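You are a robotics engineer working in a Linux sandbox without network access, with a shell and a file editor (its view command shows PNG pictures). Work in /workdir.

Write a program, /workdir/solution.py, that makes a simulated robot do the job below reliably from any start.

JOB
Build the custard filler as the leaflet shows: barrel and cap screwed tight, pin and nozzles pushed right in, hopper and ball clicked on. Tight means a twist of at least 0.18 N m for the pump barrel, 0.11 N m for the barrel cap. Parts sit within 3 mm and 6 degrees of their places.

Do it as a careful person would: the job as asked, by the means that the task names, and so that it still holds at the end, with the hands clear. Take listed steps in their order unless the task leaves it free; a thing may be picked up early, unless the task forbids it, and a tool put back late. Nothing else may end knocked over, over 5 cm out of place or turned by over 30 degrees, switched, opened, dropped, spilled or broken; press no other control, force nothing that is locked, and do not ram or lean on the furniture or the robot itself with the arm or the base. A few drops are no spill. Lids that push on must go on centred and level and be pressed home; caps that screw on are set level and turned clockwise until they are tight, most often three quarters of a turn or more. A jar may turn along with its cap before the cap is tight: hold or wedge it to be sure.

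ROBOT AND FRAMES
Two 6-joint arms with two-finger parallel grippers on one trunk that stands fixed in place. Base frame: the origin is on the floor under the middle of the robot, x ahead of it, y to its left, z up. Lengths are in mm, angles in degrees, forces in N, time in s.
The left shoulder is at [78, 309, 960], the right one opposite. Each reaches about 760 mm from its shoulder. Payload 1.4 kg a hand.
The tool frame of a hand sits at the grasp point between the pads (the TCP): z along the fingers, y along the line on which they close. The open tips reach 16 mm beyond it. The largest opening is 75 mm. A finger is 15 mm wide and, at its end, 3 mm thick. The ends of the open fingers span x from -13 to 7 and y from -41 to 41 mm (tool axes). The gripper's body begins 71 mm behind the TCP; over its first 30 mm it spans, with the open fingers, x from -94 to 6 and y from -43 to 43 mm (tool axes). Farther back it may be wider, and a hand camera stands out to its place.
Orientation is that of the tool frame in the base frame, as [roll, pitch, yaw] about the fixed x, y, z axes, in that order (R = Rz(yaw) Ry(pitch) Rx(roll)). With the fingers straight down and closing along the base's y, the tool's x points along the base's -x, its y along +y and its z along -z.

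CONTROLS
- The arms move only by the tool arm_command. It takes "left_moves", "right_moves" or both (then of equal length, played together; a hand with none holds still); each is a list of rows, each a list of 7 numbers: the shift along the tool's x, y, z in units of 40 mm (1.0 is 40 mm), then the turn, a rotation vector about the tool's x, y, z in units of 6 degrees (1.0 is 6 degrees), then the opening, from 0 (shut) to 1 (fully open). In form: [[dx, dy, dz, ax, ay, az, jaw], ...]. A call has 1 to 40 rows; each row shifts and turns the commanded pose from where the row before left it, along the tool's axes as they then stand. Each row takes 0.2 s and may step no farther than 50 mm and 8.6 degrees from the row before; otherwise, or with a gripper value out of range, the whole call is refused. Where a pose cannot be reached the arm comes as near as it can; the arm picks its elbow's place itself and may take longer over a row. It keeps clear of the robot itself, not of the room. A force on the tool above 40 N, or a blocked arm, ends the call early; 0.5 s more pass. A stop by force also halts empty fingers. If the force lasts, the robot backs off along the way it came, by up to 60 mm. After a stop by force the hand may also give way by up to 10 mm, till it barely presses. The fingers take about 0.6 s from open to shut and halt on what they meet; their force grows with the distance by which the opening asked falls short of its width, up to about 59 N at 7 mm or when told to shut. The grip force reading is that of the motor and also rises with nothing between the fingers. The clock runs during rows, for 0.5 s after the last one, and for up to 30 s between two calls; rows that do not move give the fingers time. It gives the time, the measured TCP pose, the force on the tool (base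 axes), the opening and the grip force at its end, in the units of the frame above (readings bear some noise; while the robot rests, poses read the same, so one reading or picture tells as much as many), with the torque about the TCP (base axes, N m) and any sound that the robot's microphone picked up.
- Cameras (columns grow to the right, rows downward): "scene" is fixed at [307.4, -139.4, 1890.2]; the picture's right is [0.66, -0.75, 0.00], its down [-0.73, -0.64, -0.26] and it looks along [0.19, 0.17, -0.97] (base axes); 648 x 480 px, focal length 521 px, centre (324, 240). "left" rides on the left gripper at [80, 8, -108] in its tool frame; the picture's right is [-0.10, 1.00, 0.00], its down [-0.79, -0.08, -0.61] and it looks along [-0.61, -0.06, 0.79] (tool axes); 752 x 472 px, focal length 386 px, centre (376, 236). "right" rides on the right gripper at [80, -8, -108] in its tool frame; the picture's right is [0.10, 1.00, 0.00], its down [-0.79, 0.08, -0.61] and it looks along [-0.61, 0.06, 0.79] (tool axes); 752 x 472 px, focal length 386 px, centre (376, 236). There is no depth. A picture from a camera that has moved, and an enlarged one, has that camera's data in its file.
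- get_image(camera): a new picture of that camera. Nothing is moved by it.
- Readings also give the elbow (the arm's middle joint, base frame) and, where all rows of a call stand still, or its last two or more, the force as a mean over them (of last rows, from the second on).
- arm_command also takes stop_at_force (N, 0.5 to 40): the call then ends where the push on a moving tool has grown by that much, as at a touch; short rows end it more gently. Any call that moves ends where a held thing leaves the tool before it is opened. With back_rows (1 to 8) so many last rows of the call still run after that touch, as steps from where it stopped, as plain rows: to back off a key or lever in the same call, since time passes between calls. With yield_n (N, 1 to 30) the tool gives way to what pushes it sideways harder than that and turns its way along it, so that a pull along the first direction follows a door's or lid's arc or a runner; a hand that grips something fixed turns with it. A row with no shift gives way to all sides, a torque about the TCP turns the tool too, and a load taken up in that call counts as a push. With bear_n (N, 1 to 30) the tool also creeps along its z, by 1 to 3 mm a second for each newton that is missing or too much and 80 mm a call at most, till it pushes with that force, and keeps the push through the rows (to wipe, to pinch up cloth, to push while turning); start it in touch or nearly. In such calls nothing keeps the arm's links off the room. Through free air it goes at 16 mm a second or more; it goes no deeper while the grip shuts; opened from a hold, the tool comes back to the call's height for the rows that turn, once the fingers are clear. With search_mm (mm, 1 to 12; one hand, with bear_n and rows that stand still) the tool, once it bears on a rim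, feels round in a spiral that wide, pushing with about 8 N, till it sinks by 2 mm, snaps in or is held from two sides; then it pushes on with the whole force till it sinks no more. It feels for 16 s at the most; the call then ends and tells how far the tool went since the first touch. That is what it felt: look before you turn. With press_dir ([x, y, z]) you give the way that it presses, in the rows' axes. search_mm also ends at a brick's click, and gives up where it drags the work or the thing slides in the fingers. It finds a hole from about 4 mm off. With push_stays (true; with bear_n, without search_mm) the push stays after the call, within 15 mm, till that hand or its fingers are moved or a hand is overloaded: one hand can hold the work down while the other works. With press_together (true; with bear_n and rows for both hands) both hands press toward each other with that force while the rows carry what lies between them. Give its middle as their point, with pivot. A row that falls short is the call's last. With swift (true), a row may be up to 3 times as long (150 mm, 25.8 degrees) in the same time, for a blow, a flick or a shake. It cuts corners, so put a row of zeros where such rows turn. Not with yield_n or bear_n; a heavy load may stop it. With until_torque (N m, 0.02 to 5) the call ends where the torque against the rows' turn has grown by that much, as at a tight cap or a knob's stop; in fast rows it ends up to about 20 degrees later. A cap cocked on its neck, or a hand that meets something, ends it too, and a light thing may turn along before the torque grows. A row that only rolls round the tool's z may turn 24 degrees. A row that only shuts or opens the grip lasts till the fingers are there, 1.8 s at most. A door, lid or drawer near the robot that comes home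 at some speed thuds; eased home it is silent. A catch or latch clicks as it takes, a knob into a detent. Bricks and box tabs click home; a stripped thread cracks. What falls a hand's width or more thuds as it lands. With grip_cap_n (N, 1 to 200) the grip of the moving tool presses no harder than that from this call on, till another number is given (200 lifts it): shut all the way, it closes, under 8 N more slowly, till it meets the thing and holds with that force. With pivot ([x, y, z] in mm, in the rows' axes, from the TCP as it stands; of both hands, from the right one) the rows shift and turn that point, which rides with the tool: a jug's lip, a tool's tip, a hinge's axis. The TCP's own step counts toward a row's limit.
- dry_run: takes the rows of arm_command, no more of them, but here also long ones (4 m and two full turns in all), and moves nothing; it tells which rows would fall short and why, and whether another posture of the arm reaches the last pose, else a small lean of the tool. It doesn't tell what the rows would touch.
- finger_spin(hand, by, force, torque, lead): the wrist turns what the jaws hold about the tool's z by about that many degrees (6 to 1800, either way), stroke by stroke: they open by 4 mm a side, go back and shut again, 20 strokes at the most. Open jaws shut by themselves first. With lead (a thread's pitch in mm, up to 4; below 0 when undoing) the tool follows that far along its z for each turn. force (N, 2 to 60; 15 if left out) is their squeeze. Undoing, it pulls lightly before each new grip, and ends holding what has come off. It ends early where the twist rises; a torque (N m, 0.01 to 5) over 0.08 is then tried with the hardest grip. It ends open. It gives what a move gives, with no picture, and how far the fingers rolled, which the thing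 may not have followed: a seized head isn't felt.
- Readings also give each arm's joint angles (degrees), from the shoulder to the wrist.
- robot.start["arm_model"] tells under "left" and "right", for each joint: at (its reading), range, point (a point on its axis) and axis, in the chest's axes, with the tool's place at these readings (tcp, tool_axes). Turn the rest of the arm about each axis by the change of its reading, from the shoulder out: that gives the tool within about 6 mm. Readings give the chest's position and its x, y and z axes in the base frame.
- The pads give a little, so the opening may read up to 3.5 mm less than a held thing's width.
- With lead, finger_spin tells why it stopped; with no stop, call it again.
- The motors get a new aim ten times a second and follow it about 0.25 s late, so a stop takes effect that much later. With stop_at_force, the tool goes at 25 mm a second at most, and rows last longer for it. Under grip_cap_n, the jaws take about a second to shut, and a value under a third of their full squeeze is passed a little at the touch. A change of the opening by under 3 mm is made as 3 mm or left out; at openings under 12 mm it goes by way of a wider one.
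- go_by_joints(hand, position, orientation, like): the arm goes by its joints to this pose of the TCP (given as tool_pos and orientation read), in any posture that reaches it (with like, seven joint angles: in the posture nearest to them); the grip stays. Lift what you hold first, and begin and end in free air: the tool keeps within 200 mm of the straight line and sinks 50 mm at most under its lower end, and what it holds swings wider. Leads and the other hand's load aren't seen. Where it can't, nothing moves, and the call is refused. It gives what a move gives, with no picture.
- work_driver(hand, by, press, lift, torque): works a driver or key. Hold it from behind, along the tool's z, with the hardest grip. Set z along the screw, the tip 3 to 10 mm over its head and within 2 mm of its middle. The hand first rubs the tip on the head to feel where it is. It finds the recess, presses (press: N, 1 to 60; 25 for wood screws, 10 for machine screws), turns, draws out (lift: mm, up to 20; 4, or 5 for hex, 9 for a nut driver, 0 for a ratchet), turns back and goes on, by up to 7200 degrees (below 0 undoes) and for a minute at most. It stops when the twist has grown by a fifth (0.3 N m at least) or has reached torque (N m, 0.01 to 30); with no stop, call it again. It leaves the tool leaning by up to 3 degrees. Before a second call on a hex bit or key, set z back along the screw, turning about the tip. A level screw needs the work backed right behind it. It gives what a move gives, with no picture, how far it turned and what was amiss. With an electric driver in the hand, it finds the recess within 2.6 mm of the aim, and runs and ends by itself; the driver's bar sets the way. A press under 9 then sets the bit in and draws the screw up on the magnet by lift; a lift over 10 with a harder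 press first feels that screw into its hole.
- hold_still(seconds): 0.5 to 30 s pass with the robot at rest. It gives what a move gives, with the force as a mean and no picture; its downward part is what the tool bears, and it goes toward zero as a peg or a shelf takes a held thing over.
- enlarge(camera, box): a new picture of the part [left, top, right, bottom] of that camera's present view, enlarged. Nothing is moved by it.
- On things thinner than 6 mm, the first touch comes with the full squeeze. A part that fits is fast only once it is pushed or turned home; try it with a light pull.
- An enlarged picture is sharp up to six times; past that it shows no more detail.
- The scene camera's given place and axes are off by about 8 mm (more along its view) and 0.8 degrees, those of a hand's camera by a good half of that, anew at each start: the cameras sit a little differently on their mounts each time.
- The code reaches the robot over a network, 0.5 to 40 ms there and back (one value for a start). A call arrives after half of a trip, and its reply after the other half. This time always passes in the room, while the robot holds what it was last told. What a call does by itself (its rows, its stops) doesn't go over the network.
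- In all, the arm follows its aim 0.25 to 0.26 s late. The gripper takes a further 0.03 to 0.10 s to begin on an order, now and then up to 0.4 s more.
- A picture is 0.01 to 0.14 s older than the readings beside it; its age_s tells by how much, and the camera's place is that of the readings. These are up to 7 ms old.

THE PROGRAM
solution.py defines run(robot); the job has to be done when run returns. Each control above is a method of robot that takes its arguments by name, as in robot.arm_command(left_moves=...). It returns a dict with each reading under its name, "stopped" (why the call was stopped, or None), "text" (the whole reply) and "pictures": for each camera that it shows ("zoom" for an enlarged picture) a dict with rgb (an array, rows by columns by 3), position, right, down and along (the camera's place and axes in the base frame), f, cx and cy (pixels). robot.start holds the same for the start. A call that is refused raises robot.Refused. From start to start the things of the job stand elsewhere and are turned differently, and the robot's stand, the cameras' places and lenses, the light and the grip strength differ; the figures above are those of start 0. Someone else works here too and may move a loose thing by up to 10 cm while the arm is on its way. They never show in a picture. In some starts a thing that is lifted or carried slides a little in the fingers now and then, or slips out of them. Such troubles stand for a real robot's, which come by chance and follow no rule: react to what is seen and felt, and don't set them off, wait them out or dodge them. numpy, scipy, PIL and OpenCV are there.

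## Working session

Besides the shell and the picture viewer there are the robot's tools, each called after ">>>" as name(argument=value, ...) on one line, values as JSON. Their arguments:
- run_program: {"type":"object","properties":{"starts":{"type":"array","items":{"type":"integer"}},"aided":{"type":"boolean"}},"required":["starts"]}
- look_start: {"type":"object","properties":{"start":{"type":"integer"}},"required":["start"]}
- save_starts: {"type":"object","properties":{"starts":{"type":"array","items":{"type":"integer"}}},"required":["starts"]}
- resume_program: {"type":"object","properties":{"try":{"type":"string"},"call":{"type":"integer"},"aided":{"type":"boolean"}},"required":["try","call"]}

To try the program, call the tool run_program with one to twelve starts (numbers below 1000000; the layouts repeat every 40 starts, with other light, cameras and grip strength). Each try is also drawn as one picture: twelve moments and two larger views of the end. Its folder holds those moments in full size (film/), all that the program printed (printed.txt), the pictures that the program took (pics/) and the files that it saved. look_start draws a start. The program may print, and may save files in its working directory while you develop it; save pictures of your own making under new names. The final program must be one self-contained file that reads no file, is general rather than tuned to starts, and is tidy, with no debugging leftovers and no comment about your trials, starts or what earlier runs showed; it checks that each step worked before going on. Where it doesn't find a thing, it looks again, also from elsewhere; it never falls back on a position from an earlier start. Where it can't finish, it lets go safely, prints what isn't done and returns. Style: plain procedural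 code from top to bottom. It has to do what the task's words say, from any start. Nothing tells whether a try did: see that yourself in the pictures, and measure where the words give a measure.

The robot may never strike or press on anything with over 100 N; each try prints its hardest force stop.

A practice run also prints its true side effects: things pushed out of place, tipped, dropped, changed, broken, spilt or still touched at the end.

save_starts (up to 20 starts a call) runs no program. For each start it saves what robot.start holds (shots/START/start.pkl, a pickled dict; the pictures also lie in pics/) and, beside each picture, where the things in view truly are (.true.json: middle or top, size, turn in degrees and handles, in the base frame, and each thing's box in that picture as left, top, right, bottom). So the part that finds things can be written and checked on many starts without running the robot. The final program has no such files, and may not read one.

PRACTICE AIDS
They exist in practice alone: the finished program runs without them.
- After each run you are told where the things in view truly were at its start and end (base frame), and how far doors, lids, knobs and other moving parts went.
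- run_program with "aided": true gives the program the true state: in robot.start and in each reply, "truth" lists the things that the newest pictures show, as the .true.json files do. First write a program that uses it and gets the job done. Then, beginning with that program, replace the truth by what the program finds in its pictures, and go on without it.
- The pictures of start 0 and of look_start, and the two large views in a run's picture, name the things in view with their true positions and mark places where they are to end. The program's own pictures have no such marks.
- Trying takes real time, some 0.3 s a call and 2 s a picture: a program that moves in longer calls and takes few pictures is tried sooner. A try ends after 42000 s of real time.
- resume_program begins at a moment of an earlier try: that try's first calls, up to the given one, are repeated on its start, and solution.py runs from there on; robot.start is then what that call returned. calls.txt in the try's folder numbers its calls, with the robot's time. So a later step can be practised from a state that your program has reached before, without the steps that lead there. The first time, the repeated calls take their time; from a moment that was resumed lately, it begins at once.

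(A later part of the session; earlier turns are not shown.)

```bash
cd /workdir/dev; cat src/c_vision.py src/d_arm.py
```

```text
# ---------------------------------------------------------------- fitting shapes to pictures
# A picture carries its camera's pose in the base frame, and the shape of the hand that hides some of it.

def project(picture, points):
    local = carried(inverse(picture['pose']), points)
    scale = picture['f'] / np.maximum(local[..., 2:], 1e-3)
    return local[..., :2] * scale + [picture['cx'] - 0.5, picture['cy'] - 0.5]


def in_view(picture, points, blockers):
    pixels, eye = project(picture, points), picture['pose'][:3, 3]
    seen = ((pixels > 3) & (pixels < np.array(picture['rgb'].shape[1::-1]) - 4)).all(1)
    seen[seen] = ~hidden(picture['hand'], points[seen], eye, -1.2)
    seen[seen] = ~hidden(blockers, points[seen], eye, 0.25)
    return seen


def visible_edges(picture, shape, blockers, spacing):
    """Points on the shape's edges that the picture should show, their pixels and the edges' normals there."""
    eye = picture['pose'][:3, 3]
    away = length(carried(shape[0]['frame'], shape[0]['middle']) - eye)
    points, directions = outline(shape, eye, spacing * max(away, 80) / picture['f'])
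    seen = in_view(picture, points, shape + blockers)
    pixels = project(picture, points[seen])
    along = project(picture, points[seen] + 0.1 * directions[seen]) - pixels
    return points[seen], pixels, along[:, ::-1] * [-1, 1] / (length(along)[:, None] + 1e-9)


def gradients(picture):
    if 'gradients' not in picture:
        smooth = cv2.GaussianBlur(np.sqrt(picture['rgb'].astype('f4') + 20) * 24, (0, 0), 0.9)
        picture['gradients'] = [cv2.Sobel(smooth, cv2.CV_32F, k, 1 - k, scale=1 / 8) for k in (1, 0)]
        picture['grain'] = max(1.0, 2.5 * float(np.median(length(picture['gradients'][0][::4, ::4]))))
    return picture['gradients']


def edge_maps(picture, blur):
    """How much each pixel looks like an edge, for eight directions of its normal."""
    if 'maps' not in picture:
        gx, gy = gradients(picture)
        xx, xy, yy = (cv2.GaussianBlur(np.einsum('ijk,ijk->ij', a, b), (0, 0), 0.7)
                      for a, b in ((gx, gx), (gx, gy), (gy, gy)))
        across = [np.sqrt(np.maximum(0, cos * cos * xx + 2 * cos * sin * xy + sin * sin * yy))
                  for angle in np.arange(8) * np.pi / 8 for cos, sin in [np.float32([np.cos(angle), np.sin(angle)])]]
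        picture['maps'] = {0: [np.maximum(0, across[k] - 1.5 * across[k - 4]) / (across[k] + 2 * picture['grain'])
                               for k in range(8)]}
    maps = picture['maps']
    if blur not in maps:
        maps[blur] = np.stack([cv2.GaussianBlur(m, (0, 0), blur) - cv2.blur(m, (int(8 * blur + 9) | 1,) * 2)
                               for m in maps[0]])
    return maps[blur]


def edge_score(picture, pixels, normals, blur):
    """How well edge points lie on the picture's edges; the points run along the last axis but one."""
    maps = edge_maps(picture, blur)
    way = np.rint(np.arctan2(normals[..., 1], normals[..., 0]) * 8 / np.pi).astype(int) % 8
    at = np.rint(pixels.clip(0, np.array(maps.shape[:0:-1]) - 1)).astype(int)
    return maps[way, at[..., 1], at[..., 0]].sum(-1) * blur


def match(picture, pixels, normals, sigma):
    """For each edge point: how far along its normal the picture's edge lies, and how sure that is (0 to 1)."""
    gx, gy = gradients(picture)
    steps = np.arange(-int(3 * sigma + 2.5), int(3 * sigma + 2.5) + 1)
    nx, ny, along, across = normals[:, :1], normals[:, 1:], 0, 0
    for side in (-1.5, 0, 1.5):
        x, y = np.float32(pixels[:, :1] + steps * nx + side * ny), np.float32(pixels[:, 1:] + steps * ny - side * nx)
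        a, b = cv2.remap(gx, x, y, cv2.INTER_CUBIC), cv2.remap(gy, x, y, cv2.INTER_CUBIC)
        across = across + (a * nx[..., None] + b * ny[..., None]) / 3
        along = along + (a * ny[..., None] - b * nx[..., None]) / 3
    before, here, after = (length(across)[:, k:len(steps) - 2 + k] for k in range(3))
    peak = (here > before) & (here >= after)
    offset = steps[1:-1] + np.where(peak, 0.5 * (before - after) / np.minimum(before - 2 * here + after, -1e-6), 0)
    strength = np.maximum(0, here - 1.5 * length(along)[:, 1:-1]) ** 2 / (here ** 2 + (1.5 * picture['grain']) ** 2)
    weight = peak * strength * np.sqrt(here / (here.max(1)[:, None] + 1e-6)) * np.exp(-0.5 * (offset / sigma) ** 2)
    total = weight.sum(1)
    return (weight * offset).sum(1) / (total + 1e-9), total / (total + 0.15)


def fit(pictures, shape, guess, frame, spread, blockers=()):
    """Moves a shape from a guessed pose until its edges lie on those of the pictures.

    spread tells how far off the guess may be: shifts along the axes of frame, then turns about them.
    Gives the pose and the share of its edges that were found.
    """
    spread = np.array(spread, float)

    def moved(x):
        return frame @ twist(x * spread) @ inverse(frame)

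    def linearise(x, spacing):
        views, now = [], moved(x)
        nudges = [moved(x + 0.01 * unit) @ inverse(now) for unit in np.eye(6)]
        for picture in pictures:
            points, pixels, normals = visible_edges(picture, placed(shape, now @ guess), list(blockers), spacing)
            if len(points):
                slopes = np.stack([project(picture, carried(nudge, points)) - pixels for nudge in nudges], 2) / 0.01
                views.append((picture, pixels, normals, slopes))
        return views

    rng, x = np.random.default_rng(0), np.zeros(6)
    views = linearise(x, 5)
    total = sum(len(view[1]) for view in views)
    if total < 10:
        return guess, 0.0
    metric = sum(np.einsum('iak,ial->kl', view[3], view[3]) for view in views) / total
    size = np.sqrt(np.trace(metric))
    views = [(picture, *(array[keep] for array in arrays)) for picture, *arrays in views
             for keep in [rng.random(len(arrays[0])) < 300 / total]]

    def best(trials, blur, count):
        score = sum(edge_score(picture, pixels + (trials @ slopes.reshape(-1, 6).T).reshape(len(trials), -1, 2),
                               normals, blur) for picture, pixels, normals, slopes in views)
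        return trials[np.argsort(0.0015 * (trials ** 2).sum(1) - score / min(total, 300))[:count]]

    trials = rng.normal(size=(int(np.clip(120 * size, 500, 4000)), 6)) * 1.3 * (spread > 0)
    for blur in [b for b in (6, 3, 3, 1.5, 1.5, 1.5) if b <= max(1.5, size / 2.5)]:
        trials = best(trials, blur, 25)
        scatter = np.linalg.cholesky(np.linalg.inv(metric * 6 / blur ** 2 + 3 * np.eye(6)))
        trials = np.vstack([trials, np.repeat(trials, 20, 0) + rng.normal(size=(500, 6)) @ scatter.T * (spread > 0)])
    x, quality = best(trials, 1.5, 1)[0], 0.0
    for sigma in (2.5, 1.5, 1.0, 1.0):
        stiffness, pull, weights = np.eye(6), -x, []
        for picture, pixels, normals, slopes in linearise(x, 5):
            offset, weight = match(picture, pixels, normals, sigma)
            rows = np.einsum('ia,iak->ik', normals, slopes)
            stiffness = stiffness + 0.4 * rows.T @ (rows * weight[:, None])
            pull = pull + 0.4 * rows.T @ (weight * offset)
            weights.extend(weight)
        x, quality = x + np.linalg.solve(stiffness, pull), sum(weights) / (len(weights) + 5)
    return moved(x) @ guess, quality


def peaks(places, scores, apart, count):
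    """The indices of the best places that lie some way apart."""
    found, scores = [], scores.copy()
    while len(found) < count and scores.max() > 0:
        found.append(scores.argmax())
        scores[length(places - places[found[-1]]) < apart] = 0
    return found


def colours(picture, points):
    """The logarithms of red / green, blue / green and brightness where the picture shows the points."""
    if 'colours' not in picture:
        red, green, blue = np.log(cv2.GaussianBlur(picture['rgb'].astype('f4'), (0, 0), 1.2) + 12).transpose(2, 0, 1)
        picture['colours'] = np.dstack([red - green, blue - green, green])
    at = np.rint(project(picture, points).clip(0, np.array(picture['rgb'].shape[1::-1]) - 1)).astype(int)
    return picture['colours'][at[..., 1], at[..., 0]]


# ---------------------------------------------------------------- the robot and the room

SIDE = {'left': 1, 'right': -1}
LOWEST, HIGHEST = np.array([[-148, -88, 20, -88, 2, -118], [173, 118, 175, 88, 178, 118]])
FOREARM, CROOK = np.hypot(245, 60), np.degrees(np.arctan2(60, 245))
STIFFNESS = np.radians([80, 80, 80, 10, 10, 10])  # N m for each degree that a joint is short of its aim
FRICTION_LAG = np.array([0.27, 0.8, 0.8, 0.6, 0.4, 0.45])
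BACKLASH = np.array([0.17, 0, 0, 0, 0.12, 0])
HOME = np.array([-20, -8, 100, 80, 90, 0.0])
STAND = [box(-70, 170, -400, 400, 845, 895), lathe([(0, 895), (30, 895), (30, 1900), (0, 1900)], shift([-20, 0, 0]))]

KNUCKLE = [(7.9, 0, -13), (7.9, 6.4, -13), (-29.5, 0, -12), (-29.5, 3, -13)]
HEEL = [(8.7, 0, -56), (8.7, 24, -56), (-39, 0, -27), (-39, 24, -56)]
FINGER = [KNUCKLE + [(7.2, 0, 15.5), (7.2, 2.2, 14.2), (-4.7, 0, 16.5), (-4, 2.2, 15.5)],
          KNUCKLE + HEEL + [(8.7, 18, -42.6)], HEEL + [(-94, 0, -43), (-94, 0, -56), (-94, 24, -56)]]
FINGERS = {side: [hull(np.array(piece) * [1, side, 1]) for piece in FINGER] for side in (1, -1)}
PALM = box(-95, 9, -62, 62, -101, -55)
FINGER_POINTS = np.unique(np.vstack([outline(FINGERS[1][:1], Z, 8)[0], outline(FINGERS[1][1:], Z, 22)[0],
                                     *FINGER]).round(), axis=0)
HAND_BALLS = np.array([(x, y, -83, 14) for x in range(-82, 0, 19) for y in (-31, -10, 10, 31)]
                      + [(-44, 0, -120, 44), (-44, 0, -166, 44), (85, 0, -114, 26), (55, 0, -128, 16), (25, 0, -138, 16)])
FINGER_EDGES = [[(7.22, 2.11, 14.13), (7.88, 6.34, -12.82), (8.67, 17.89, -42.58)],
                [(-4.7, -0.11, 16.44), (-16.85, -0.15, 2.89), (-28.4, 0.45, -11.04), (-38.96, 0.57, -26.72)],
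                [(7.22, 2.11, 14.13), (6.76, 0, 15.3), (-4.7, -0.11, 16.44)]]

# What the program knows. world: the poses of the body and the board, of the loose parts, and (in the body's frame)
# of the fitted ones. arms: each arm's aim, readings and calibration, and what it holds.
robot = None
world = {}
arms = {}


def links(hand, joints):
    """The frames that the six joints carry, and last the tool's; the joints' axes are in joint_axes."""
    joints = np.asarray(joints, float) - [0, 0, 90, 0, 90, 0]
    origins = [(60, 300 * SIDE[hand], 960), (20, 0, 0), (0, 0, 264), (245, 0, 60), (74, 0, 0), (0, 0, 0)]
    frames = [np.eye(4)]
    for k, (origin, axis) in enumerate(zip(origins, joint_axes(hand))):
        frames.append(frames[-1] @ shift(origin) @ turn(axis, joints[..., k]))
    return frames[1:] + [frames[-1] @ shift([166.3, 0, -44]) @ turn(Y, 90)]


def joint_axes(hand):
    return [-SIDE[hand] * Z, Y, Y, Y, SIDE[hand] * Z, -SIDE[hand] * X]


def joints_for(hand, tool):
    """The joint angles for a pose of the tool; out of reach, the elbow comes out straight."""
    side = SIDE[hand]
    x, y, z, position = np.moveaxis(tool[..., :3, :], -1, 0)
    wrist = position - 166.3 * z - 44 * x - [60, 300 * side, 960]
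    heading = np.arctan2(wrist[..., 1], wrist[..., 0])
    ahead = np.stack([np.cos(heading), np.sin(heading), 0 * heading], -1)
    pitch = np.arctan2((z * ahead).sum(-1), z[..., 2]) % (2 * np.pi)
    yaw = np.arcsin(np.cross(ahead, z)[..., 2].clip(-1, 1))
    out, up = length(wrist[..., :2]) - 20 - 74 * np.sin(pitch), wrist[..., 2] - 74 * np.cos(pitch)
    elbow = np.arccos(((out ** 2 + up ** 2 - 264 ** 2 - FOREARM ** 2) / (2 * 264 * FOREARM)).clip(-1, 1))
    shoulder = np.arctan2(out, up) - np.arctan2(FOREARM * np.sin(elbow), 264 + FOREARM * np.cos(elbow))
    top = np.sin(pitch)[..., None] * Z - np.cos(pitch)[..., None] * ahead
    roll = np.arctan2((top * y).sum(-1), -(top * x).sum(-1))
    angles = [-side * heading, shoulder, elbow, pitch - shoulder - elbow, side * yaw, -side * roll]
    return np.degrees(np.stack(angles, -1)) + [0, 0, CROOK, -CROOK, 90, 0]


def room_in_joints(joints):
    """How far the joints are from their limits."""
    return np.minimum(joints - LOWEST, HIGHEST - joints).min(-1)


def tool_of(hand):
    return links(hand, arms[hand]['joints'] + arms[hand]['offsets'])[-1]


def hand_shape(gap):
    return [PALM] + [solid for side in (1, -1) for solid in placed(FINGERS[side], shift([0, side * gap / 2, 0]))]


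def things(without=()):
    """The shape of the body and of all parts that stand about or are fitted."""
    poses = {**world['loose'], **{name: world['body'] @ seat for name, seat in world['fitted'].items()}}
    shape = [] if 'body' in without else placed(BODY, world['body'])
    return shape + [solid for name, at in poses.items() if name not in without
                    for solid in placed(kind(name)['shape'], at)]


def clearance(hand, joints, gap, shape, load=np.zeros((0, 3)), tips=True):
    """For each posture: how far the arm, and a load (points in the tool's frame), keep from a shape and the room."""
    frames = links(hand, joints)
    fingers = FINGER_POINTS[tips | (FINGER_POINTS[:, 2] < 0)] + [0, gap / 2, 0]
    local = np.vstack([HAND_BALLS[:, :3], fingers, fingers * [1, -1, 1], load])
    radii = np.r_[[42] * 5, HAND_BALLS[:, 3], np.zeros(len(local) - len(HAND_BALLS))]
    forearm = np.linspace(frames[2][:, :3, 3], frames[3][:, :3, 3], 5, axis=1)
    points = np.hstack([forearm, local @ frames[6][:, :3, :3].transpose(0, 2, 1) + frames[6][:, None, :3, 3]])
    other_arm = box(-100, 320, *np.sort(-SIDE[hand] * np.array([200, 480])), 895, 1350)
    on_board = carried(inverse(world['board']), points)
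    leaflet = np.maximum(180 + 0.3 * on_board[..., 2] - on_board[..., 1], on_board[..., 2] - 300)
    gaps = np.minimum.reduce([distance(shape + world['unseen'] + STAND + [other_arm], points, 80),
                              on_board[..., 2], leaflet])
    return (gaps - radii).min(1)


# ---------------------------------------------------------------- moving
# The joints are springs with friction. Each move therefore aims a little past its goal, by the lag that the joint
# last showed in that direction, and a push is made by aiming as far past the contact as the force takes.

def note(reply):
    """Takes in the readings of a reply."""
    for hand, arm in arms.items():
        rotation = Rotation.from_euler('xyz', reply[hand + '_orientation'], degrees=True).as_matrix()
        angles = np.delete(reply[hand + '_joint angles'], 2)
        # The pose reading is finer than the angle readings, except where the elbow is almost straight.
        errors = untwist(inverse(links(hand, angles + np.eye(7, 6))[-1]) @ pose(rotation, reply[hand + '_tool_pos']))
        errors *= [0.4, 0.4, 0.4, 1, 1, 1]
        slopes = errors[6] - errors[:6]
        arm['read'] = angles + np.linalg.solve(slopes @ slopes.T + np.eye(6), slopes @ errors[6])
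        arm['joints'] = np.clip(arm.get('joints', arm['read']), arm['read'] - BACKLASH, arm['read'] + BACKLASH)
        arm['gap'] = reply[hand + '_finger_gap']
        arm['force'] = np.array(reply.get(hand + '_mean force') or reply[hand + '_force'])
        arm['torque'] = np.array(reply[hand + '_ft_torque'])
    return reply


def set_aim(hand, joints):
    """Goes to a posture close by with the absolute command, after which the arm's aim is known exactly."""
    tool = links(hand, joints)[-1]
    angles = Rotation.from_matrix(tool[:3, :3]).as_euler('xyz', degrees=True)
    note(robot.go_by_joints(hand=hand, position=tool[:3, 3].tolist(), orientation=angles.tolist()))
    arms[hand].update(aim=np.array(joints), aim_known=True)


def play(hand, aims, **options):
    """Runs through the aims (joint angles), a row for each. Gives the last reply."""
    arm, path = arms[hand], [arms[hand]['aim']]
    for aim in np.clip(aims, LOWEST - 5 * np.eye(6)[2], HIGHEST):
        step = untwist(inverse(links(hand, path[-1])[-1]) @ links(hand, aim)[-1])
        path.extend(np.linspace(path[-1], aim, int(max(length(step[:3]) / 44, length(step[3:]) / 7.8)) + 2)[1:])
    tools = links(hand, path)[-1]
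    rows = np.c_[untwist(inverse(tools[:-1]) @ tools[1:]) / [40, 40, 40, 6, 6, 6], [arm['jaw'] / 75] * (len(path) - 1)]
    for first in range(0, len(rows), 40):
        reply = note(robot.arm_command(**{hand + '_moves': rows[first:first + 40].tolist()}, **options))
        if reply['stopped']:
            arm.update(aim=arm['read'], aim_known=False)
            return reply
    arm['aim'] = path[-1]
    return reply


def open_jaw(hand, opening):
    arms[hand].update(jaw=min(opening, 75), held=None)
    play(hand, [arms[hand]['aim']])


def shut_jaw(hand, force):
    arms[hand]['jaw'] = 0
    play(hand, [arms[hand]['aim']] * 3, grip_cap_n=force)


def resting(hand):
    """The aim that leaves each joint where it is, in the middle of what its friction holds."""
    return arms[hand]['read'] + (arms[hand]['lag'][0] - arms[hand]['lag'][1]) / 2


def follow(hand, path, **options):
    """Moves along true postures, leading each joint by its lag."""
    arm = arms[hand]
    path = np.vstack([arm['joints'], path - arm['offsets']])
    steps, moving = np.diff(path, axis=0), np.abs(path - path[0]).max(0) > 0.12
    ways = np.where(np.abs(steps) > 0.01, np.sign(steps), np.sign(path[-1] - path[0]))
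    aims = path[1:] + ways * (np.where(ways > 0, *arm['lag']) + BACKLASH)
    reply = play(hand, np.where(moving, [*aims, aims[-1]], resting(hand)), **options)
    return reply, ways[-1] * (np.abs(path[-1] - path[0]) > 0.6)


def glide(hand, goal, speed=60, learn=False, **options):
    """Moves the tool in a straight line. In free air it can learn the joints' lag on the way."""
    arm, start = arms[hand], tool_of(hand)
    step = untwist(inverse(start) @ goal)
    count = int(max(length(step[:3]), 4 * length(step[3:])) / (0.2 * speed)) + 1
    tools = np.array([start @ twist(step * k / count) for k in range(1, count + 1)])
    reply, ways = follow(hand, joints_for(hand, tools), **options)
    log('    glide', (joints_for(hand, goal) - joints_for(hand, start)).round(1), 'err', (joints_for(hand, goal) - arm['joints'] - arm['offsets']).round(2), 'aim-read', (arm['aim'] - arm['read']).round(2), 'L' * learn)  #dev
    if learn and not reply['stopped']:
        lag = np.clip((arm['aim'] - arm['read']) * ways, -1, 2.5)
        arm['lag'] += 0.5 * np.array([ways > 0, ways < 0]) * (lag - arm['lag'])
    return reply


def settle(hand, goal, way=-Z):
    """Comes to rest at a pose after a short run-up in every joint, ready to go on along way."""
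    joints = joints_for(hand, goal)
    run_up = joints - joints_for(hand, shift(-12 * way) @ goal)
    run_up = np.where(run_up < -0.02, -1, 1) * np.maximum(np.abs(run_up), [0.45, 0.8, 0.8, 0.8, 0.8, 0.8])
    follow(hand, np.linspace(arms[hand]['joints'] + arms[hand]['offsets'], joints - run_up, 3)[1:])
    glide(hand, goal, 35, learn=True)


def levers(hand, point):
    """How far a point of the hand moves for a degree of each joint, and about which axes it turns."""
    frames = links(hand, arms[hand]['joints'] + arms[hand]['offsets'])
    axes = np.array([frame[:3, :3] @ axis for frame, axis in zip(frames, joint_axes(hand))])
    return np.radians(np.cross(axes, point - np.array(frames[:6])[:, :3, 3])), axes


def trim(hand, point, target):
    """Sets the wrist so that the shoulder alone will bring a point of the tool down onto a target.

    Joints at rest stay stuck, which makes this finer than a move of the whole arm.
    """
    arm, extra = arms[hand], np.zeros(6)
    for count in range(7):
        here = carried(tool_of(hand), point)
        moves, needed = levers(hand, here)[0], np.zeros(6)
        needed[[1, 3, 4]] = np.linalg.solve(moves[[1, 3, 4]].T, target - here)
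        misses = length(moves[:, :2]) * np.abs(needed) * [0, 0, 0, 1, 1, 0]
        log('    trim', (needed * length(moves[:, :2]))[3:5].round(2), (here - target)[2].round(1))  #dev
        if misses.max() < 0.5 + 0.1 * count:
            return
        if count == 0:
            ways = np.where(needed < 0, -1, 1)
            lags = np.where(ways > 0, *arm['lag']) + BACKLASH
        extra += 0.5 * needed * (count > 0) * (misses > 0.45)
        goal = arm['joints'] + needed + extra
        aims = [goal - ways * (lags + 0.8)] * 2 + [goal + ways * lags] * 2
        play(hand, np.where(misses > 0.45, aims, resting(hand)))


def push(hand, tool, point, forces, **options):
    """Aims at a pose of the tool, and past it by what it takes to push at a point with each force in turn."""
    arm, joints = arms[hand], joints_for(hand, tool)
    ways = np.clip(20 * (joints_for(hand, shift(forces[0] / length(forces[0])) @ tool) - joints), -1, 1)
    bends = np.asarray(forces) @ np.degrees(levers(hand, point)[0]).T / 1000 / STIFFNESS
    return play(hand, joints - arm['offsets'] + ways * np.where(ways > 0, *arm['lag']) + bends, **options)


def backward(tool):
    """The level direction from the fingers toward the camera's side."""
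    direction = (tool[:3, 0] - tool[:3, 2]) * [1, 1, 0]
    return direction / length(direction)


def load_of(hand):
    arm = arms[hand]
    return carried(arm['grip'], kind(arm['held'])['skin']) if arm['held'] else np.zeros((0, 3))


def route(hand, goal):
    """Postures that lead to a goal posture clear of everything, going up and over where need be."""
    arm, shape, load = arms[hand], things(), load_of(hand)
    nodes = [arm['joints'] + arm['offsets'], goal]
    ends = links(hand, nodes)[-1]
    end_room = clearance(hand, nodes, arm['gap'], shape, load)
    cruise = world['board'][2, 3] + 125 + length(load).max(initial=20).clip(None, 70)  # over the tallest loose part
    lifted = [[0], [1]]
    for tool, group in zip(ends, lifted):
        inward = ([60, 300 * SIDE[hand], 0] - tool[:3, 3]) * [1, 1, 0]
        for up in (0, 40, 90, 150, 220, 290):
            for aside in (0 * Z, 0.12 * inward, 0.3 * inward, -0.3 * inward, 60 * backward(tool)):
                joints = joints_for(hand, shift(up * Z + aside) @ tool)
                if up + length(aside) and room_in_joints(joints) > 2:
                    group.append(len(nodes))
                    nodes.append(joints)
    tools, checked = links(hand, nodes)[-1], {}

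    def span(a, b):
        return length(tools[a, :3, 3] - tools[b, :3, 3]) + 2 * np.abs(nodes[a] - nodes[b]).max()

    def free(a, b, widening):
        """Whether the way is high enough, and clear by a margin that widens with the distance from both ends."""
        if (a, b) not in checked:
            joints = np.linspace(nodes[a], nodes[b], int(span(a, b) / 18) + 2)
            points = links(hand, joints)[-1][:, :3, 3]
            offsets = points[:, None] - ends[:, :3, 3]
            floor = np.minimum(cruise, (ends[:, 2, 3] - 15 + 0.6 * length(offsets[..., :2])).min(1))
            gaps = clearance(hand, joints, arm['gap'], shape, load) if all(points[:, 2] >= floor) else -np.inf
            checked[a, b] = gaps, length(offsets)
        gaps, from_ends = checked[a, b]
        return np.all(gaps >= np.minimum(26, (end_room - 2 + widening * from_ends).min(1)))

    ways = sorted((span(0, a) + span(a, b) + span(b, 1), a, b) for a in lifted[0] for b in lifted[1])
    for widening, (_, a, b) in itertools.product((0.15, 0.06, 0), ways):
        if all(free(i, j, widening) for i, j in ((0, a), (b, 1), (a, b)) if i != j):
            return [nodes[k] for k in dict.fromkeys([0, a, b, 1])]
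    raise Trouble('there is no free way for the %s arm' % hand)


def travel(hand, goal):
    """Goes to a pose of the tool, or to a posture, by a free way. The other arm goes home first."""
    for other, arm in arms.items():
        if other != hand and not arm['home']:
            travel(other, HOME)
    arm = arms[hand]
    if not arm['aim_known']:
        set_aim(hand, arm['read'])
    stops, path = route(hand, goal if goal is HOME else joints_for(hand, goal)), []
    for a, b in zip(stops, stops[1:]):
        step = untwist(inverse(links(hand, a)[-1]) @ links(hand, b)[-1])
        count = int(max(length(step[:3]) / 30, length(step[3:]) / 5.5, np.abs(b - a).max() / 7)) + 2
        share = np.arange(1, count + 1) / count
        path.extend(a + np.outer(share - np.sin(2 * np.pi * share) / 10, b - a))
    arm['home'] = False
    reply, _ = follow(hand, np.array(path))
    if reply['stopped']:
        raise Trouble('the %s arm %s' % (hand, reply['stopped']))
    arm['home'] = goal is HOME
```

```bash
cd /workdir/dev; cat src/e_looking.py src/f_planning.py
```

```text
# ---------------------------------------------------------------- looking

BODY_MIDDLE = np.array([0, -20, 60.0])
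BODY_INSIDE = filling(BODY, -99, 0, 100)
BOARD = box(-455, 475, -185, 140, -100, 0)
LOOSE_PARTS = box(-500, 520, -200, 150, 0, 115)


def camera_pose(picture):
    return pose(np.array([picture['right'], picture['down'], picture['along']]).T, picture['position'])


def snap(camera, points=None):
    """A picture from a camera, or an enlarged one that takes in the given points."""
    if points is None:
        picture = robot.get_image(camera=camera)['pictures'][camera]
    else:
        whole = {**world['cameras'][camera], 'pose': eye_of(camera)}
        size = np.array([whole['cx'], whole['cy']])
        pixels = project(whole, points)
        half = size * np.clip((np.ptp(pixels, axis=0) / 2 / size).max(), 0.3, 0.95)
        middle = np.clip((pixels.min(0) + pixels.max(0)) / 2, half, 2 * size - half)
        window = [int(round(edge)) for edge in (*(middle - half), *(middle + half))]
        picture = robot.enlarge(camera=camera, box=window)['pictures']['zoom']
    picture = dict(picture, pose=eye_of(camera), hand=[])
    if camera in arms:
        picture['hand'] = placed(hand_shape(arms[camera]['gap']), tool_of(camera))
    return picture


def eye_of(camera):
    return tool_of(camera) @ arms[camera]['mount'] if camera in arms else camera_pose(world['cameras'][camera])


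def corners(middle, radius):
    return middle + radius * np.vstack([np.eye(3), -np.eye(3)])


def viewpoint(hand, target, away, tilt, swing=0, roll=0):
    """A free pose from which the hand's camera sees a point past the fingers, from that far away or farther."""
    outward = target[:2] - [60, 300 * SIDE[hand]]
    facing = pointing(np.degrees(np.arctan2(outward[1], outward[0])) + swing, tilt) @ turn(Z, roll)
    for more in (0, 40, 80, -40, 130, -80, 190, 260, -120):
        tool = shift(target) @ facing @ shift(-arms[hand]['mount'][:3, 3] - (away + more) * np.array([-0.45, 0, 0.89]))
        joints = joints_for(hand, tool)
        if room_in_joints(joints) > 8 and clearance(hand, [joints], 75, things())[0] > 35:
            return tool
    return None


def find_body():
    """Seeks the body all over the scene camera's picture, by its edges."""
    picture = snap('scene')
    places = np.array([[x, y, 750.0] for x in range(150, 800, 9) for y in range(-650, 650, 9)])
    places = places[in_view(picture, places, [])]
    tiles, candidates = np.unique(places[:, :2] // 330, axis=0, return_inverse=True)[1], []
    for tile in (places[tiles == k] for k in range(tiles.max() + 1)):
        for yaw in range(0, 360, 8):
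            at = shift(tile.mean(0)) @ turn(Z, yaw)
            points, _, normals = visible_edges(picture, placed(BODY[:6], at), [], 9)
            if len(points) > 40:
                pixels = project(picture, tile[:, None] + (points - at[:3, 3]))
                scores = edge_score(picture, pixels, normals, 2) / len(points)
                candidates.append((scores.max(), shift(tile[scores.argmax()]) @ turn(Z, yaw)))
    fits = [fit([picture], BODY, at, at, [6, 6, 12, 0.5, 0.5, 3])
            for _, at in sorted(candidates, key=lambda candidate: -candidate[0])[:10]]
    at = max(fits, key=lambda result: result[1])[0]
    close = snap('scene', corners(carried(at, BODY_MIDDLE), 170))
    at, quality = fit([close], BODY, at, at, [4, 4, 12, 0.6, 0.6, 1.5])
    return shift(at[:3, 3]) @ turn(Z, np.degrees(np.arctan2(at[1, 0], at[0, 0]))), quality


def calibrate_camera(hand, pictures):
    """Finds where the camera sits on the hand, from the open fingers in its pictures."""
    arm = arms[hand]
    lines = [(np.array(edge[k:k + 2]) + [0, arm['gap'] / 2, 0]) * [1, side, 1]
             for side in (1, -1) for edge in FINGER_EDGES for k in range(len(edge) - 1)]
    shape = [dict(frame=np.eye(4), lines=lines, middle=np.zeros(3), radius=0, opaque=False)]
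    pictures = [dict(picture, pose=arm['mount'], hand=[]) for picture in pictures]
    error, quality = fit(pictures, shape, np.eye(4), arm['mount'], [4, 4, 4, 0.4, 0.4, 0.4])
    if quality > 0.35:
        arm['mount'] = inverse(error) @ arm['mount']


def calibrate_joints(views, first_guess):
    """Finds the offsets of the joint readings and the body's pose that explain the hand cameras' views of it."""
    def misfit(numbers):
        body, errors = first_guess @ shift(numbers[12:15]) @ turn(Z, numbers[15]), []
        for hand, joints, seen in views:
            eye = links(hand, joints + numbers[:12].reshape(2, 6)[list(SIDE).index(hand)])[-1] @ arms[hand]['mount']
            errors.extend(untwist(inverse(body @ shift(BODY_MIDDLE)) @ eye @ seen @ shift(BODY_MIDDLE)) * [1, 1, 1, 5, 5, 5])
        return np.r_[errors, numbers / ([1.5] * 12 + [15, 15, 15, 1.5])]

    numbers = least_squares(misfit, np.zeros(16), loss='soft_l1', f_scale=2).x
    arms['left']['offsets'], arms['right']['offsets'] = numbers[:6], numbers[6:12]
    world['body'] = world['board'] = first_guess @ shift(numbers[12:15]) @ turn(Z, numbers[15])


def nearer_hand(point):
    return min(SIDE, key=lambda hand: length(point[:2] - [60, 300 * SIDE[hand]]))


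def calibrate(hand, views, first_guess):
    """Looks at the body and the board from several sides, to correct the hand's camera and joint readings."""
    pictures, known = [], 0
    for x, *view in ((0, 400, 15), (0, 270, 45, 0, -20), (0, 290, 35, 30), (0, 290, 35, -30, 15), (-220, 380, 10),
                     (-370, 340, 20, 15), (-340, 340, 20, -20), (220, 380, 10), (370, 340, 20, -15), (340, 340, 20, 20)):
        target = carried(world['body'], BODY_MIDDLE if x == 0 else [x, 10, 20])
        tool = viewpoint(hand, target, *view) if x == 0 or nearer_hand(target) == hand else None
        if tool is None:
            continue
        travel(hand, tool)
        settle(hand, tool)
        pictures.append(dict(snap(hand), joints=arms[hand]['joints']))
        if in_view(pictures[-1], carried(world['body'], BODY_INSIDE), []).mean() < 0.4:
            continue
        seen, middle = world['body'], world['body'] @ shift(BODY_MIDDLE)
        for spread in ([6, 6, 6, 1, 1, 1] if known else [16, 16, 16, 2.5, 2.5, 2.5], [3, 3, 3, 0.7, 0.7, 0.7]):
            seen, quality = fit(pictures[-1:], BODY, seen, middle, spread)
        if quality > 0.45:
            known += 1
            views.append((hand, arms[hand]['joints'], inverse(pictures[-1]['pose']) @ seen))
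            calibrate_joints(views, first_guess)
    if known < 2:
        raise Trouble('the %s camera does not find the body' % hand)
    calibrate_camera(hand, pictures)
    calibrate_joints(views, first_guess)
    return pictures


def likeness(picture, part):
    """A copy of the picture whose colours tell how much each pixel has the colour of a part."""
    wood = carried(world['board'], np.mgrid[-440:450:12, -170:120:12, 0:1].reshape(3, -1).T)
    wood = wood[in_view(picture, wood, things() + STAND)]
    if len(wood) < 10:
        return None
    colour = np.median(colours(picture, wood), 0) + part['colour']
    tolerance = 0.3 * np.abs(part['colour']) + [0.07, 0.05, 0.45]
    return dict(picture, colours=np.exp(-0.5 * (((picture['colours'] - colour) / tolerance) ** 2).sum(2)))


def search(pictures, name, around=None, step=12):
    """Seeks a part by its colour and then its edges: on the board, or anywhere within 130 mm of a point.

    step is the angle between the turns that are tried. Gives the pose and how well it fits, or None and 0.
    """
    part, others = kind(name), things([name]) + STAND
    round_part = part['axis'] is Z
    facings = pose(world['board'][:3, :3], np.zeros(3)) @ turn(Z, np.arange(0, 360, 360 if round_part else step))
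    middle = part['middle'] * (Z if round_part else 1)
    places = np.mgrid[-560:580:4, -290:200:4, 1:2].reshape(3, -1).T - Z
    inland = -distance([BOARD], places - 50 * Z)
    places = carried(world['board'], places + np.outer(part['rest'] + middle[2] - 12 * (inland < 0), Z))
    places = places[inland > 15 if around is None else length(places - around) < 130]
    places = places[distance(others, places) > 8]
    views = [(picture, like) for picture in pictures for like in [likeness(picture, part)] if like]

    def contrast(like, facing, at):
        return sum(sign * colours(like, at[..., None, :] + carried(facing, part[key] - middle)).mean(-1)
                   for sign, key in ((1, 'inside'), (-1, 'around')))

    scores, counts = np.zeros((len(facings), len(places))), np.full(len(places), 0.3)
    for picture, like in views:
        seen = in_view(picture, places, others)
        counts += seen
        seen &= colours(dict(like, colours=cv2.dilate(like['colours'], np.ones((25, 25)))), places) > 0.4
        scores[:, seen] += [contrast(like, facing, places[seen]) for facing in facings]
    best = None, 0
    for k in peaks(places, scores.max(0) / counts, 20, 6):
        for facing in facings[list({scores[:, k].argmax(), scores[:, k].argmax() - len(facings) // 2})]:
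            at, worths = shift(places[k]) @ facing @ shift(-middle), []
            shares = [in_view(picture, carried(at, part['skin']), others).mean() for picture, _ in views]
            order = np.argsort([length(picture['pose'][:3, 3] - places[k]) for picture, _ in views])
            for picture, like in [views[i] for i in order if shares[i] > max(0.6, max(shares) - 0.15)][:3]:
                wide = 3 if worths else 4 + 0.15 * length(part['skin'] - middle).max()
                spread = [wide, wide, 1.5, 0, 0, 0 if round_part else wide / 2]
                at, quality = fit([picture], part['shape'], at, at @ shift(middle), spread, others)
                worths.append(quality + 0.5 * contrast(like, pose(at[:3, :3], np.zeros(3)), carried(at, middle)))
            if distance(others, carried(at, part['skin'])).min() > -1:
                best = max(best, (at, (sum(worths) + 0.1) / (len(worths) + 0.25)), key=lambda result: result[1])
    return best


def survey(names, pictures=()):
    """Seeks parts all over the board, from more and more places, and gives those that it has not found."""
    pictures, missing = list(pictures), list(names)
    for name in names:
        world['loose'].pop(name, None)
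    world['unseen'] = placed([LOOSE_PARTS], world['board'])
    for spots, view in (((), ()), ((-380, -170, 170, 380), (380, 12, 0)), ((400, 200, 0, -200, -400), (300, 25, 25)),
                        ((-400, -200, 0, 200, 400), (300, 25, -25))):
        for x in spots:
            target = carried(world['board'], [x, -10, 10])
            tool = viewpoint(nearer_hand(target), target, *view)
            if tool is not None:
                travel(nearer_hand(target), tool)
                pictures.append(snap(nearer_hand(target)))
        for name in list(missing) if pictures else ():
            at, worth = search(pictures, name, step=12 if spots else 90)
            if worth > 0.55:
                world['loose'][name] = at
                missing.remove(name)
        if not missing:
            break
    world['unseen'] = []
    return missing


def get_ready():
    """Finds the body, calibrates both arms on it, and finds the parts."""
    world.update(cameras=robot.start['pictures'], loose={}, fitted={}, unseen=[])
    for hand in SIDE:
        arms[hand] = dict(offsets=np.zeros(6), lag=np.array([FRICTION_LAG] * 2), jaw=75, held=None, home=True)
    note(robot.start)
    for hand, arm in arms.items():
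        arm['mount'] = inverse(tool_of(hand)) @ camera_pose(world['cameras'][hand])
    for swing in (0, -50, 45):
        for hand in SIDE:
            set_aim(hand, HOME + [swing, 0, 0, 0, 0, 0])
        at, quality = find_body()
        if quality > 0.42:
            break
    else:
        raise Trouble('the filler body is not to be seen')
    for hand in SIDE if swing else ():
        set_aim(hand, HOME)
    world.update(body=at, board=at, unseen=placed([LOOSE_PARTS], at))
    views = []
    pictures = {hand: calibrate(hand, views, at) for hand in SIDE}
    for hand, arm in arms.items():
        for picture in pictures[hand]:
            tool = links(hand, picture['joints'] + arm['offsets'])[-1]
            picture.update(pose=tool @ arm['mount'], hand=placed(hand_shape(75), tool))
    pairs = ('ring', 'cone', 'nozzle')
    survey([name + number for name in KIT for number in ((' 1', ' 2') if name in pairs else ('',))],
           pictures['left'] + pictures['right'])


# ---------------------------------------------------------------- choosing grasps

FINGERTIP = np.array([1, 0, 15.0])

# The leaflet's order, and each part's seat in the body's frame.
SEATS = {'ring 1': (INLET, 0, 61.5), 'ring 2': (PUMP, 0, 61.5), 'cone 1': (INLET, 0, 70), 'cone 2': (PUMP, 0, 70),
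         'barrel': (PUMP, 0, 69.5), 'spring': (PUMP, 0, 82), 'piston': (PUMP, 0, 112), 'cap': (PUMP, 0, 131),
         'collar': (PUMP, 0, 149), 'handle': (0, 0, 194), 'pin': (0, -15.7, 194), 'ball': (118.3, 0, 202),
         'tray': (60, -92, 11.6), 'nozzle 1': (35, -56, 43.6), 'nozzle 2': (85, -56, 43.6),
         'hopper': (INLET, 0, 69.5), 'lid': (INLET, 0, 170.4)}

# pinches: where the lowest corner of the fingers may take the part. headings: which way they may point in its frame.
# width: across the pinch. squeeze: the grip's force. entry: how far from its seat the part comes to the mouth.
# drop: how far from its seat it is let go. mate: the part that it goes into or onto.
# tight: the twist that it is screwed to. pressed: whether it has to be pressed home.
HANDLING = {
    'ring': dict(pinches=[(x, 0, 3) for x in (-21, 21)], width=6, squeeze=12, entry=20.5, drop=17),
    'cone': dict(pinches=[(0, 0, 14)], width=12, squeeze=20, entry=12, drop=1),
    'barrel': dict(pinches=[(0, 0, 50)], width=44, squeeze=20, entry=12.5, drop=0, tight=0.18),
    'spring': dict(pinches=[(0, 0, 17)], width=32, squeeze=10, entry=63, drop=49, mate='barrel'),
    'piston': dict(pinches=[(0, 0, 52)], width=12, squeeze=25, entry=33, drop=2, mate='barrel'),
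    'cap': dict(pinches=[(0, 0, 3)], width=55.5, squeeze=25, entry=43, drop=0, mate='piston', tight=0.11),
    'collar': dict(pinches=[(0, 0, 3)], width=26, squeeze=25, entry=36, drop=3, mate='piston'),
    'handle': dict(pinches=[(118.3, 0, 9.5)], headings=(70, 90, 110, 250, 270, 290), width=8, squeeze=60, entry=20,
                   drop=0),
    'pin': dict(pinches=[(0, 0.5, -4.5)], width=17.5, squeeze=60, entry=42, drop=11, pressed=True),
    'ball': dict(pinches=[(0, 0, 4)], width=32, squeeze=60, entry=15, drop=0, mate='handle', pressed=True),
    'tray': dict(pinches=[(x, 0, 5) for x in (-48.3, 48.3)], headings=(90, 270), width=2.2, squeeze=30, entry=5, drop=1),
    'nozzle': dict(pinches=[(0, -9, -7)], width=19.8, squeeze=60, entry=23, drop=0, pressed=True),
    'hopper': dict(pinches=[(x, 0, 86) for x in (-50.7, 50.7)], width=3.2, squeeze=40, entry=12.5, drop=0, pressed=True),
    'lid': dict(pinches=[(0, 0, 15)], width=23, squeeze=30, entry=8, drop=1, mate='hopper'),
}
TILTS = np.arange(-2, 56, 4)


def grasp_at(pinch, heading, tilt):
    tool = pointing(heading, tilt) @ shift(-FINGERTIP)
    return shift(pinch - Z * carried(tool, FINGER[0])[:, 2].min()) @ tool


for key, part in KIT.items():
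    part.update({'headings': (90,), 'mate': None, 'tight': 0, 'pressed': False, **HANDLING[key]})
    part.update(way=Y if part['axis'] is Y else -Z)
    ways = list(itertools.product(part['pinches'], part['headings'], TILTS))
    part['grasps'] = np.array([grasp_at(*way) for way in ways])
    part['slant'] = np.array([abs(tilt - 20) / 150 for _, _, tilt in ways])
    if part['axis'] is Y:
        part.update(turns=turn(Y, np.arange(-60, 61, 5)), roll=np.abs(np.arange(-60, 61, 5)) / 150)
    else:
        part.update(turns=turn(Z, np.arange(0, 360, 6 if part['axis'] is Z else 180 if key == 'tray' else 360)), roll=0)


def ease(hand, tools, gap, shape):
    """How well the arm can pass through each row of tool poses: above 0 if it can, and about 1 if with ease."""
    joints = joints_for(hand, tools)
    room = np.minimum((room_in_joints(joints) - 2) / 18, (joints[..., 2] - 22) / 45).min(-1)  # a bent elbow is steadier
    free, possible = np.full(room.shape, -1.0), room > 0
    if possible.any():
        gaps = clearance(hand, joints[possible].reshape(-1, 6), gap, shape, tips=False)
        free[possible] = (gaps.reshape(possible.sum(), -1).min(1) - 2) / 12
    return np.minimum(room, free).clip(None, 1) + 0.03 * (room + free).clip(None, 5) * (np.minimum(room, free) > 0)


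def reach(name, at, seated=False):
    """For each hand and grasp: the ease of holding a part at a pose, and that pose with the part turned for it."""
    part = kind(name)
    steps = np.outer([part['drop'], part['entry'] + 10], -at[:3, :3] @ part['way']) if seated else np.outer([0, 35], Z)
    poses, shape = at @ part['turns'], things([name])
    tools = shift(steps) @ (poses @ part['grasps'][:, None])[:, :, None]
    eases = np.array([ease(hand, tools, min(75, part['width'] + (8 if seated else 18)), shape) for hand in SIDE])
    eases = np.where(eases > 0, eases * (1 - part['roll'] * (1 if seated else 2)), -1)
    return eases.max(-1), poses[eases.argmax(-1)]


def best_grasp(name, source, target):
    """Of two reaches: the least ease, the hand, the tool's pose in the part's frame, and the part's two poses."""
    least = np.minimum(source[0], target[0])
    worth = np.where(least > 0, least + 0.2 * (source[0] + target[0]) - kind(name)['slant'], -9)
    k = np.unravel_index(worth.argmax(), worth.shape)
    log('  grasp', name, list(SIDE)[k[0]], 'tilt', TILTS[k[1] % len(TILTS)], source[0][k].round(2), target[0][k].round(2)) if least[k] > 0 and VERBOSE else 0  #dev
    return least[k], list(SIDE)[k[0]], kind(name)['grasps'][k[1]], source[1][k], target[1][k]


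def plan(name, goal):
    """Chooses how to take a part to its seat or, where no one grasp does that well, to a free place on the way.

    Gives the hand, the grasp, the part's poses at both ends, and whether that end is the seat.
    """
    part, source, target = kind(name), reach(name, world['loose'][name]), reach(name, goal, True)
    least, *direct = best_grasp(name, source, target)
    best = 3 * least, *direct, True
    for x, y in itertools.product(range(-300, 401, 70), (-130, -50, 30)) if least < 0.25 else ():
        for yaw in (0,) if part['axis'] is Z else (-30, 0, 30):
            place = world['board'] @ shift([x, y, -part['low']]) @ turn(Z, yaw)
            if distance(things([name]), carried(place, part['skin'])).min() > 30:
                between = reach(name, place)
                first, *choice = best_grasp(name, source, between)
                second = best_grasp(name, between, target)[0]
                worth = min(first, second) + 0.2 * second - length(place[:3, 3] - world['loose'][name][:3, 3]) / 2000
                best = max(best, (worth if min(first, second) > 0 else -1, *choice, False), key=lambda result: result[0])
    if best[0] <= 0:
        raise Trouble('the %s is out of reach' % name)
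    return best[1:]


def plan_strokes(name):
    """Chooses the hand and the grasp that can turn a fitted part farthest. Gives the tool's poses in the part's frame."""
    part, shape, best = kind(name), things([name]), (0, None, [])
    holds = part['turns'][::-1] @ part['grasps'][:, None]
    for hand in SIDE:
        tools = (world['body'] @ shift(SEATS[name]) @ holds)[:, :, None]
        for row, eases in zip(holds, ease(hand, tools, part['width'] + 10, shape)):
            first = eases.argmin()
            for good, run in itertools.groupby(np.roll(np.arange(len(row)), -first), lambda k: eases[k] > 0.3):
                run = list(run)
                best = max(best, (good * eases[run].clip(0, 0.7).sum(), hand, row[run]), key=lambda result: result[0])
    if len(best[2]) < 4:
        raise Trouble('there is no room to turn the %s' % name)
    return best[1:]


VERBOSE = True; log = print  #dev
```

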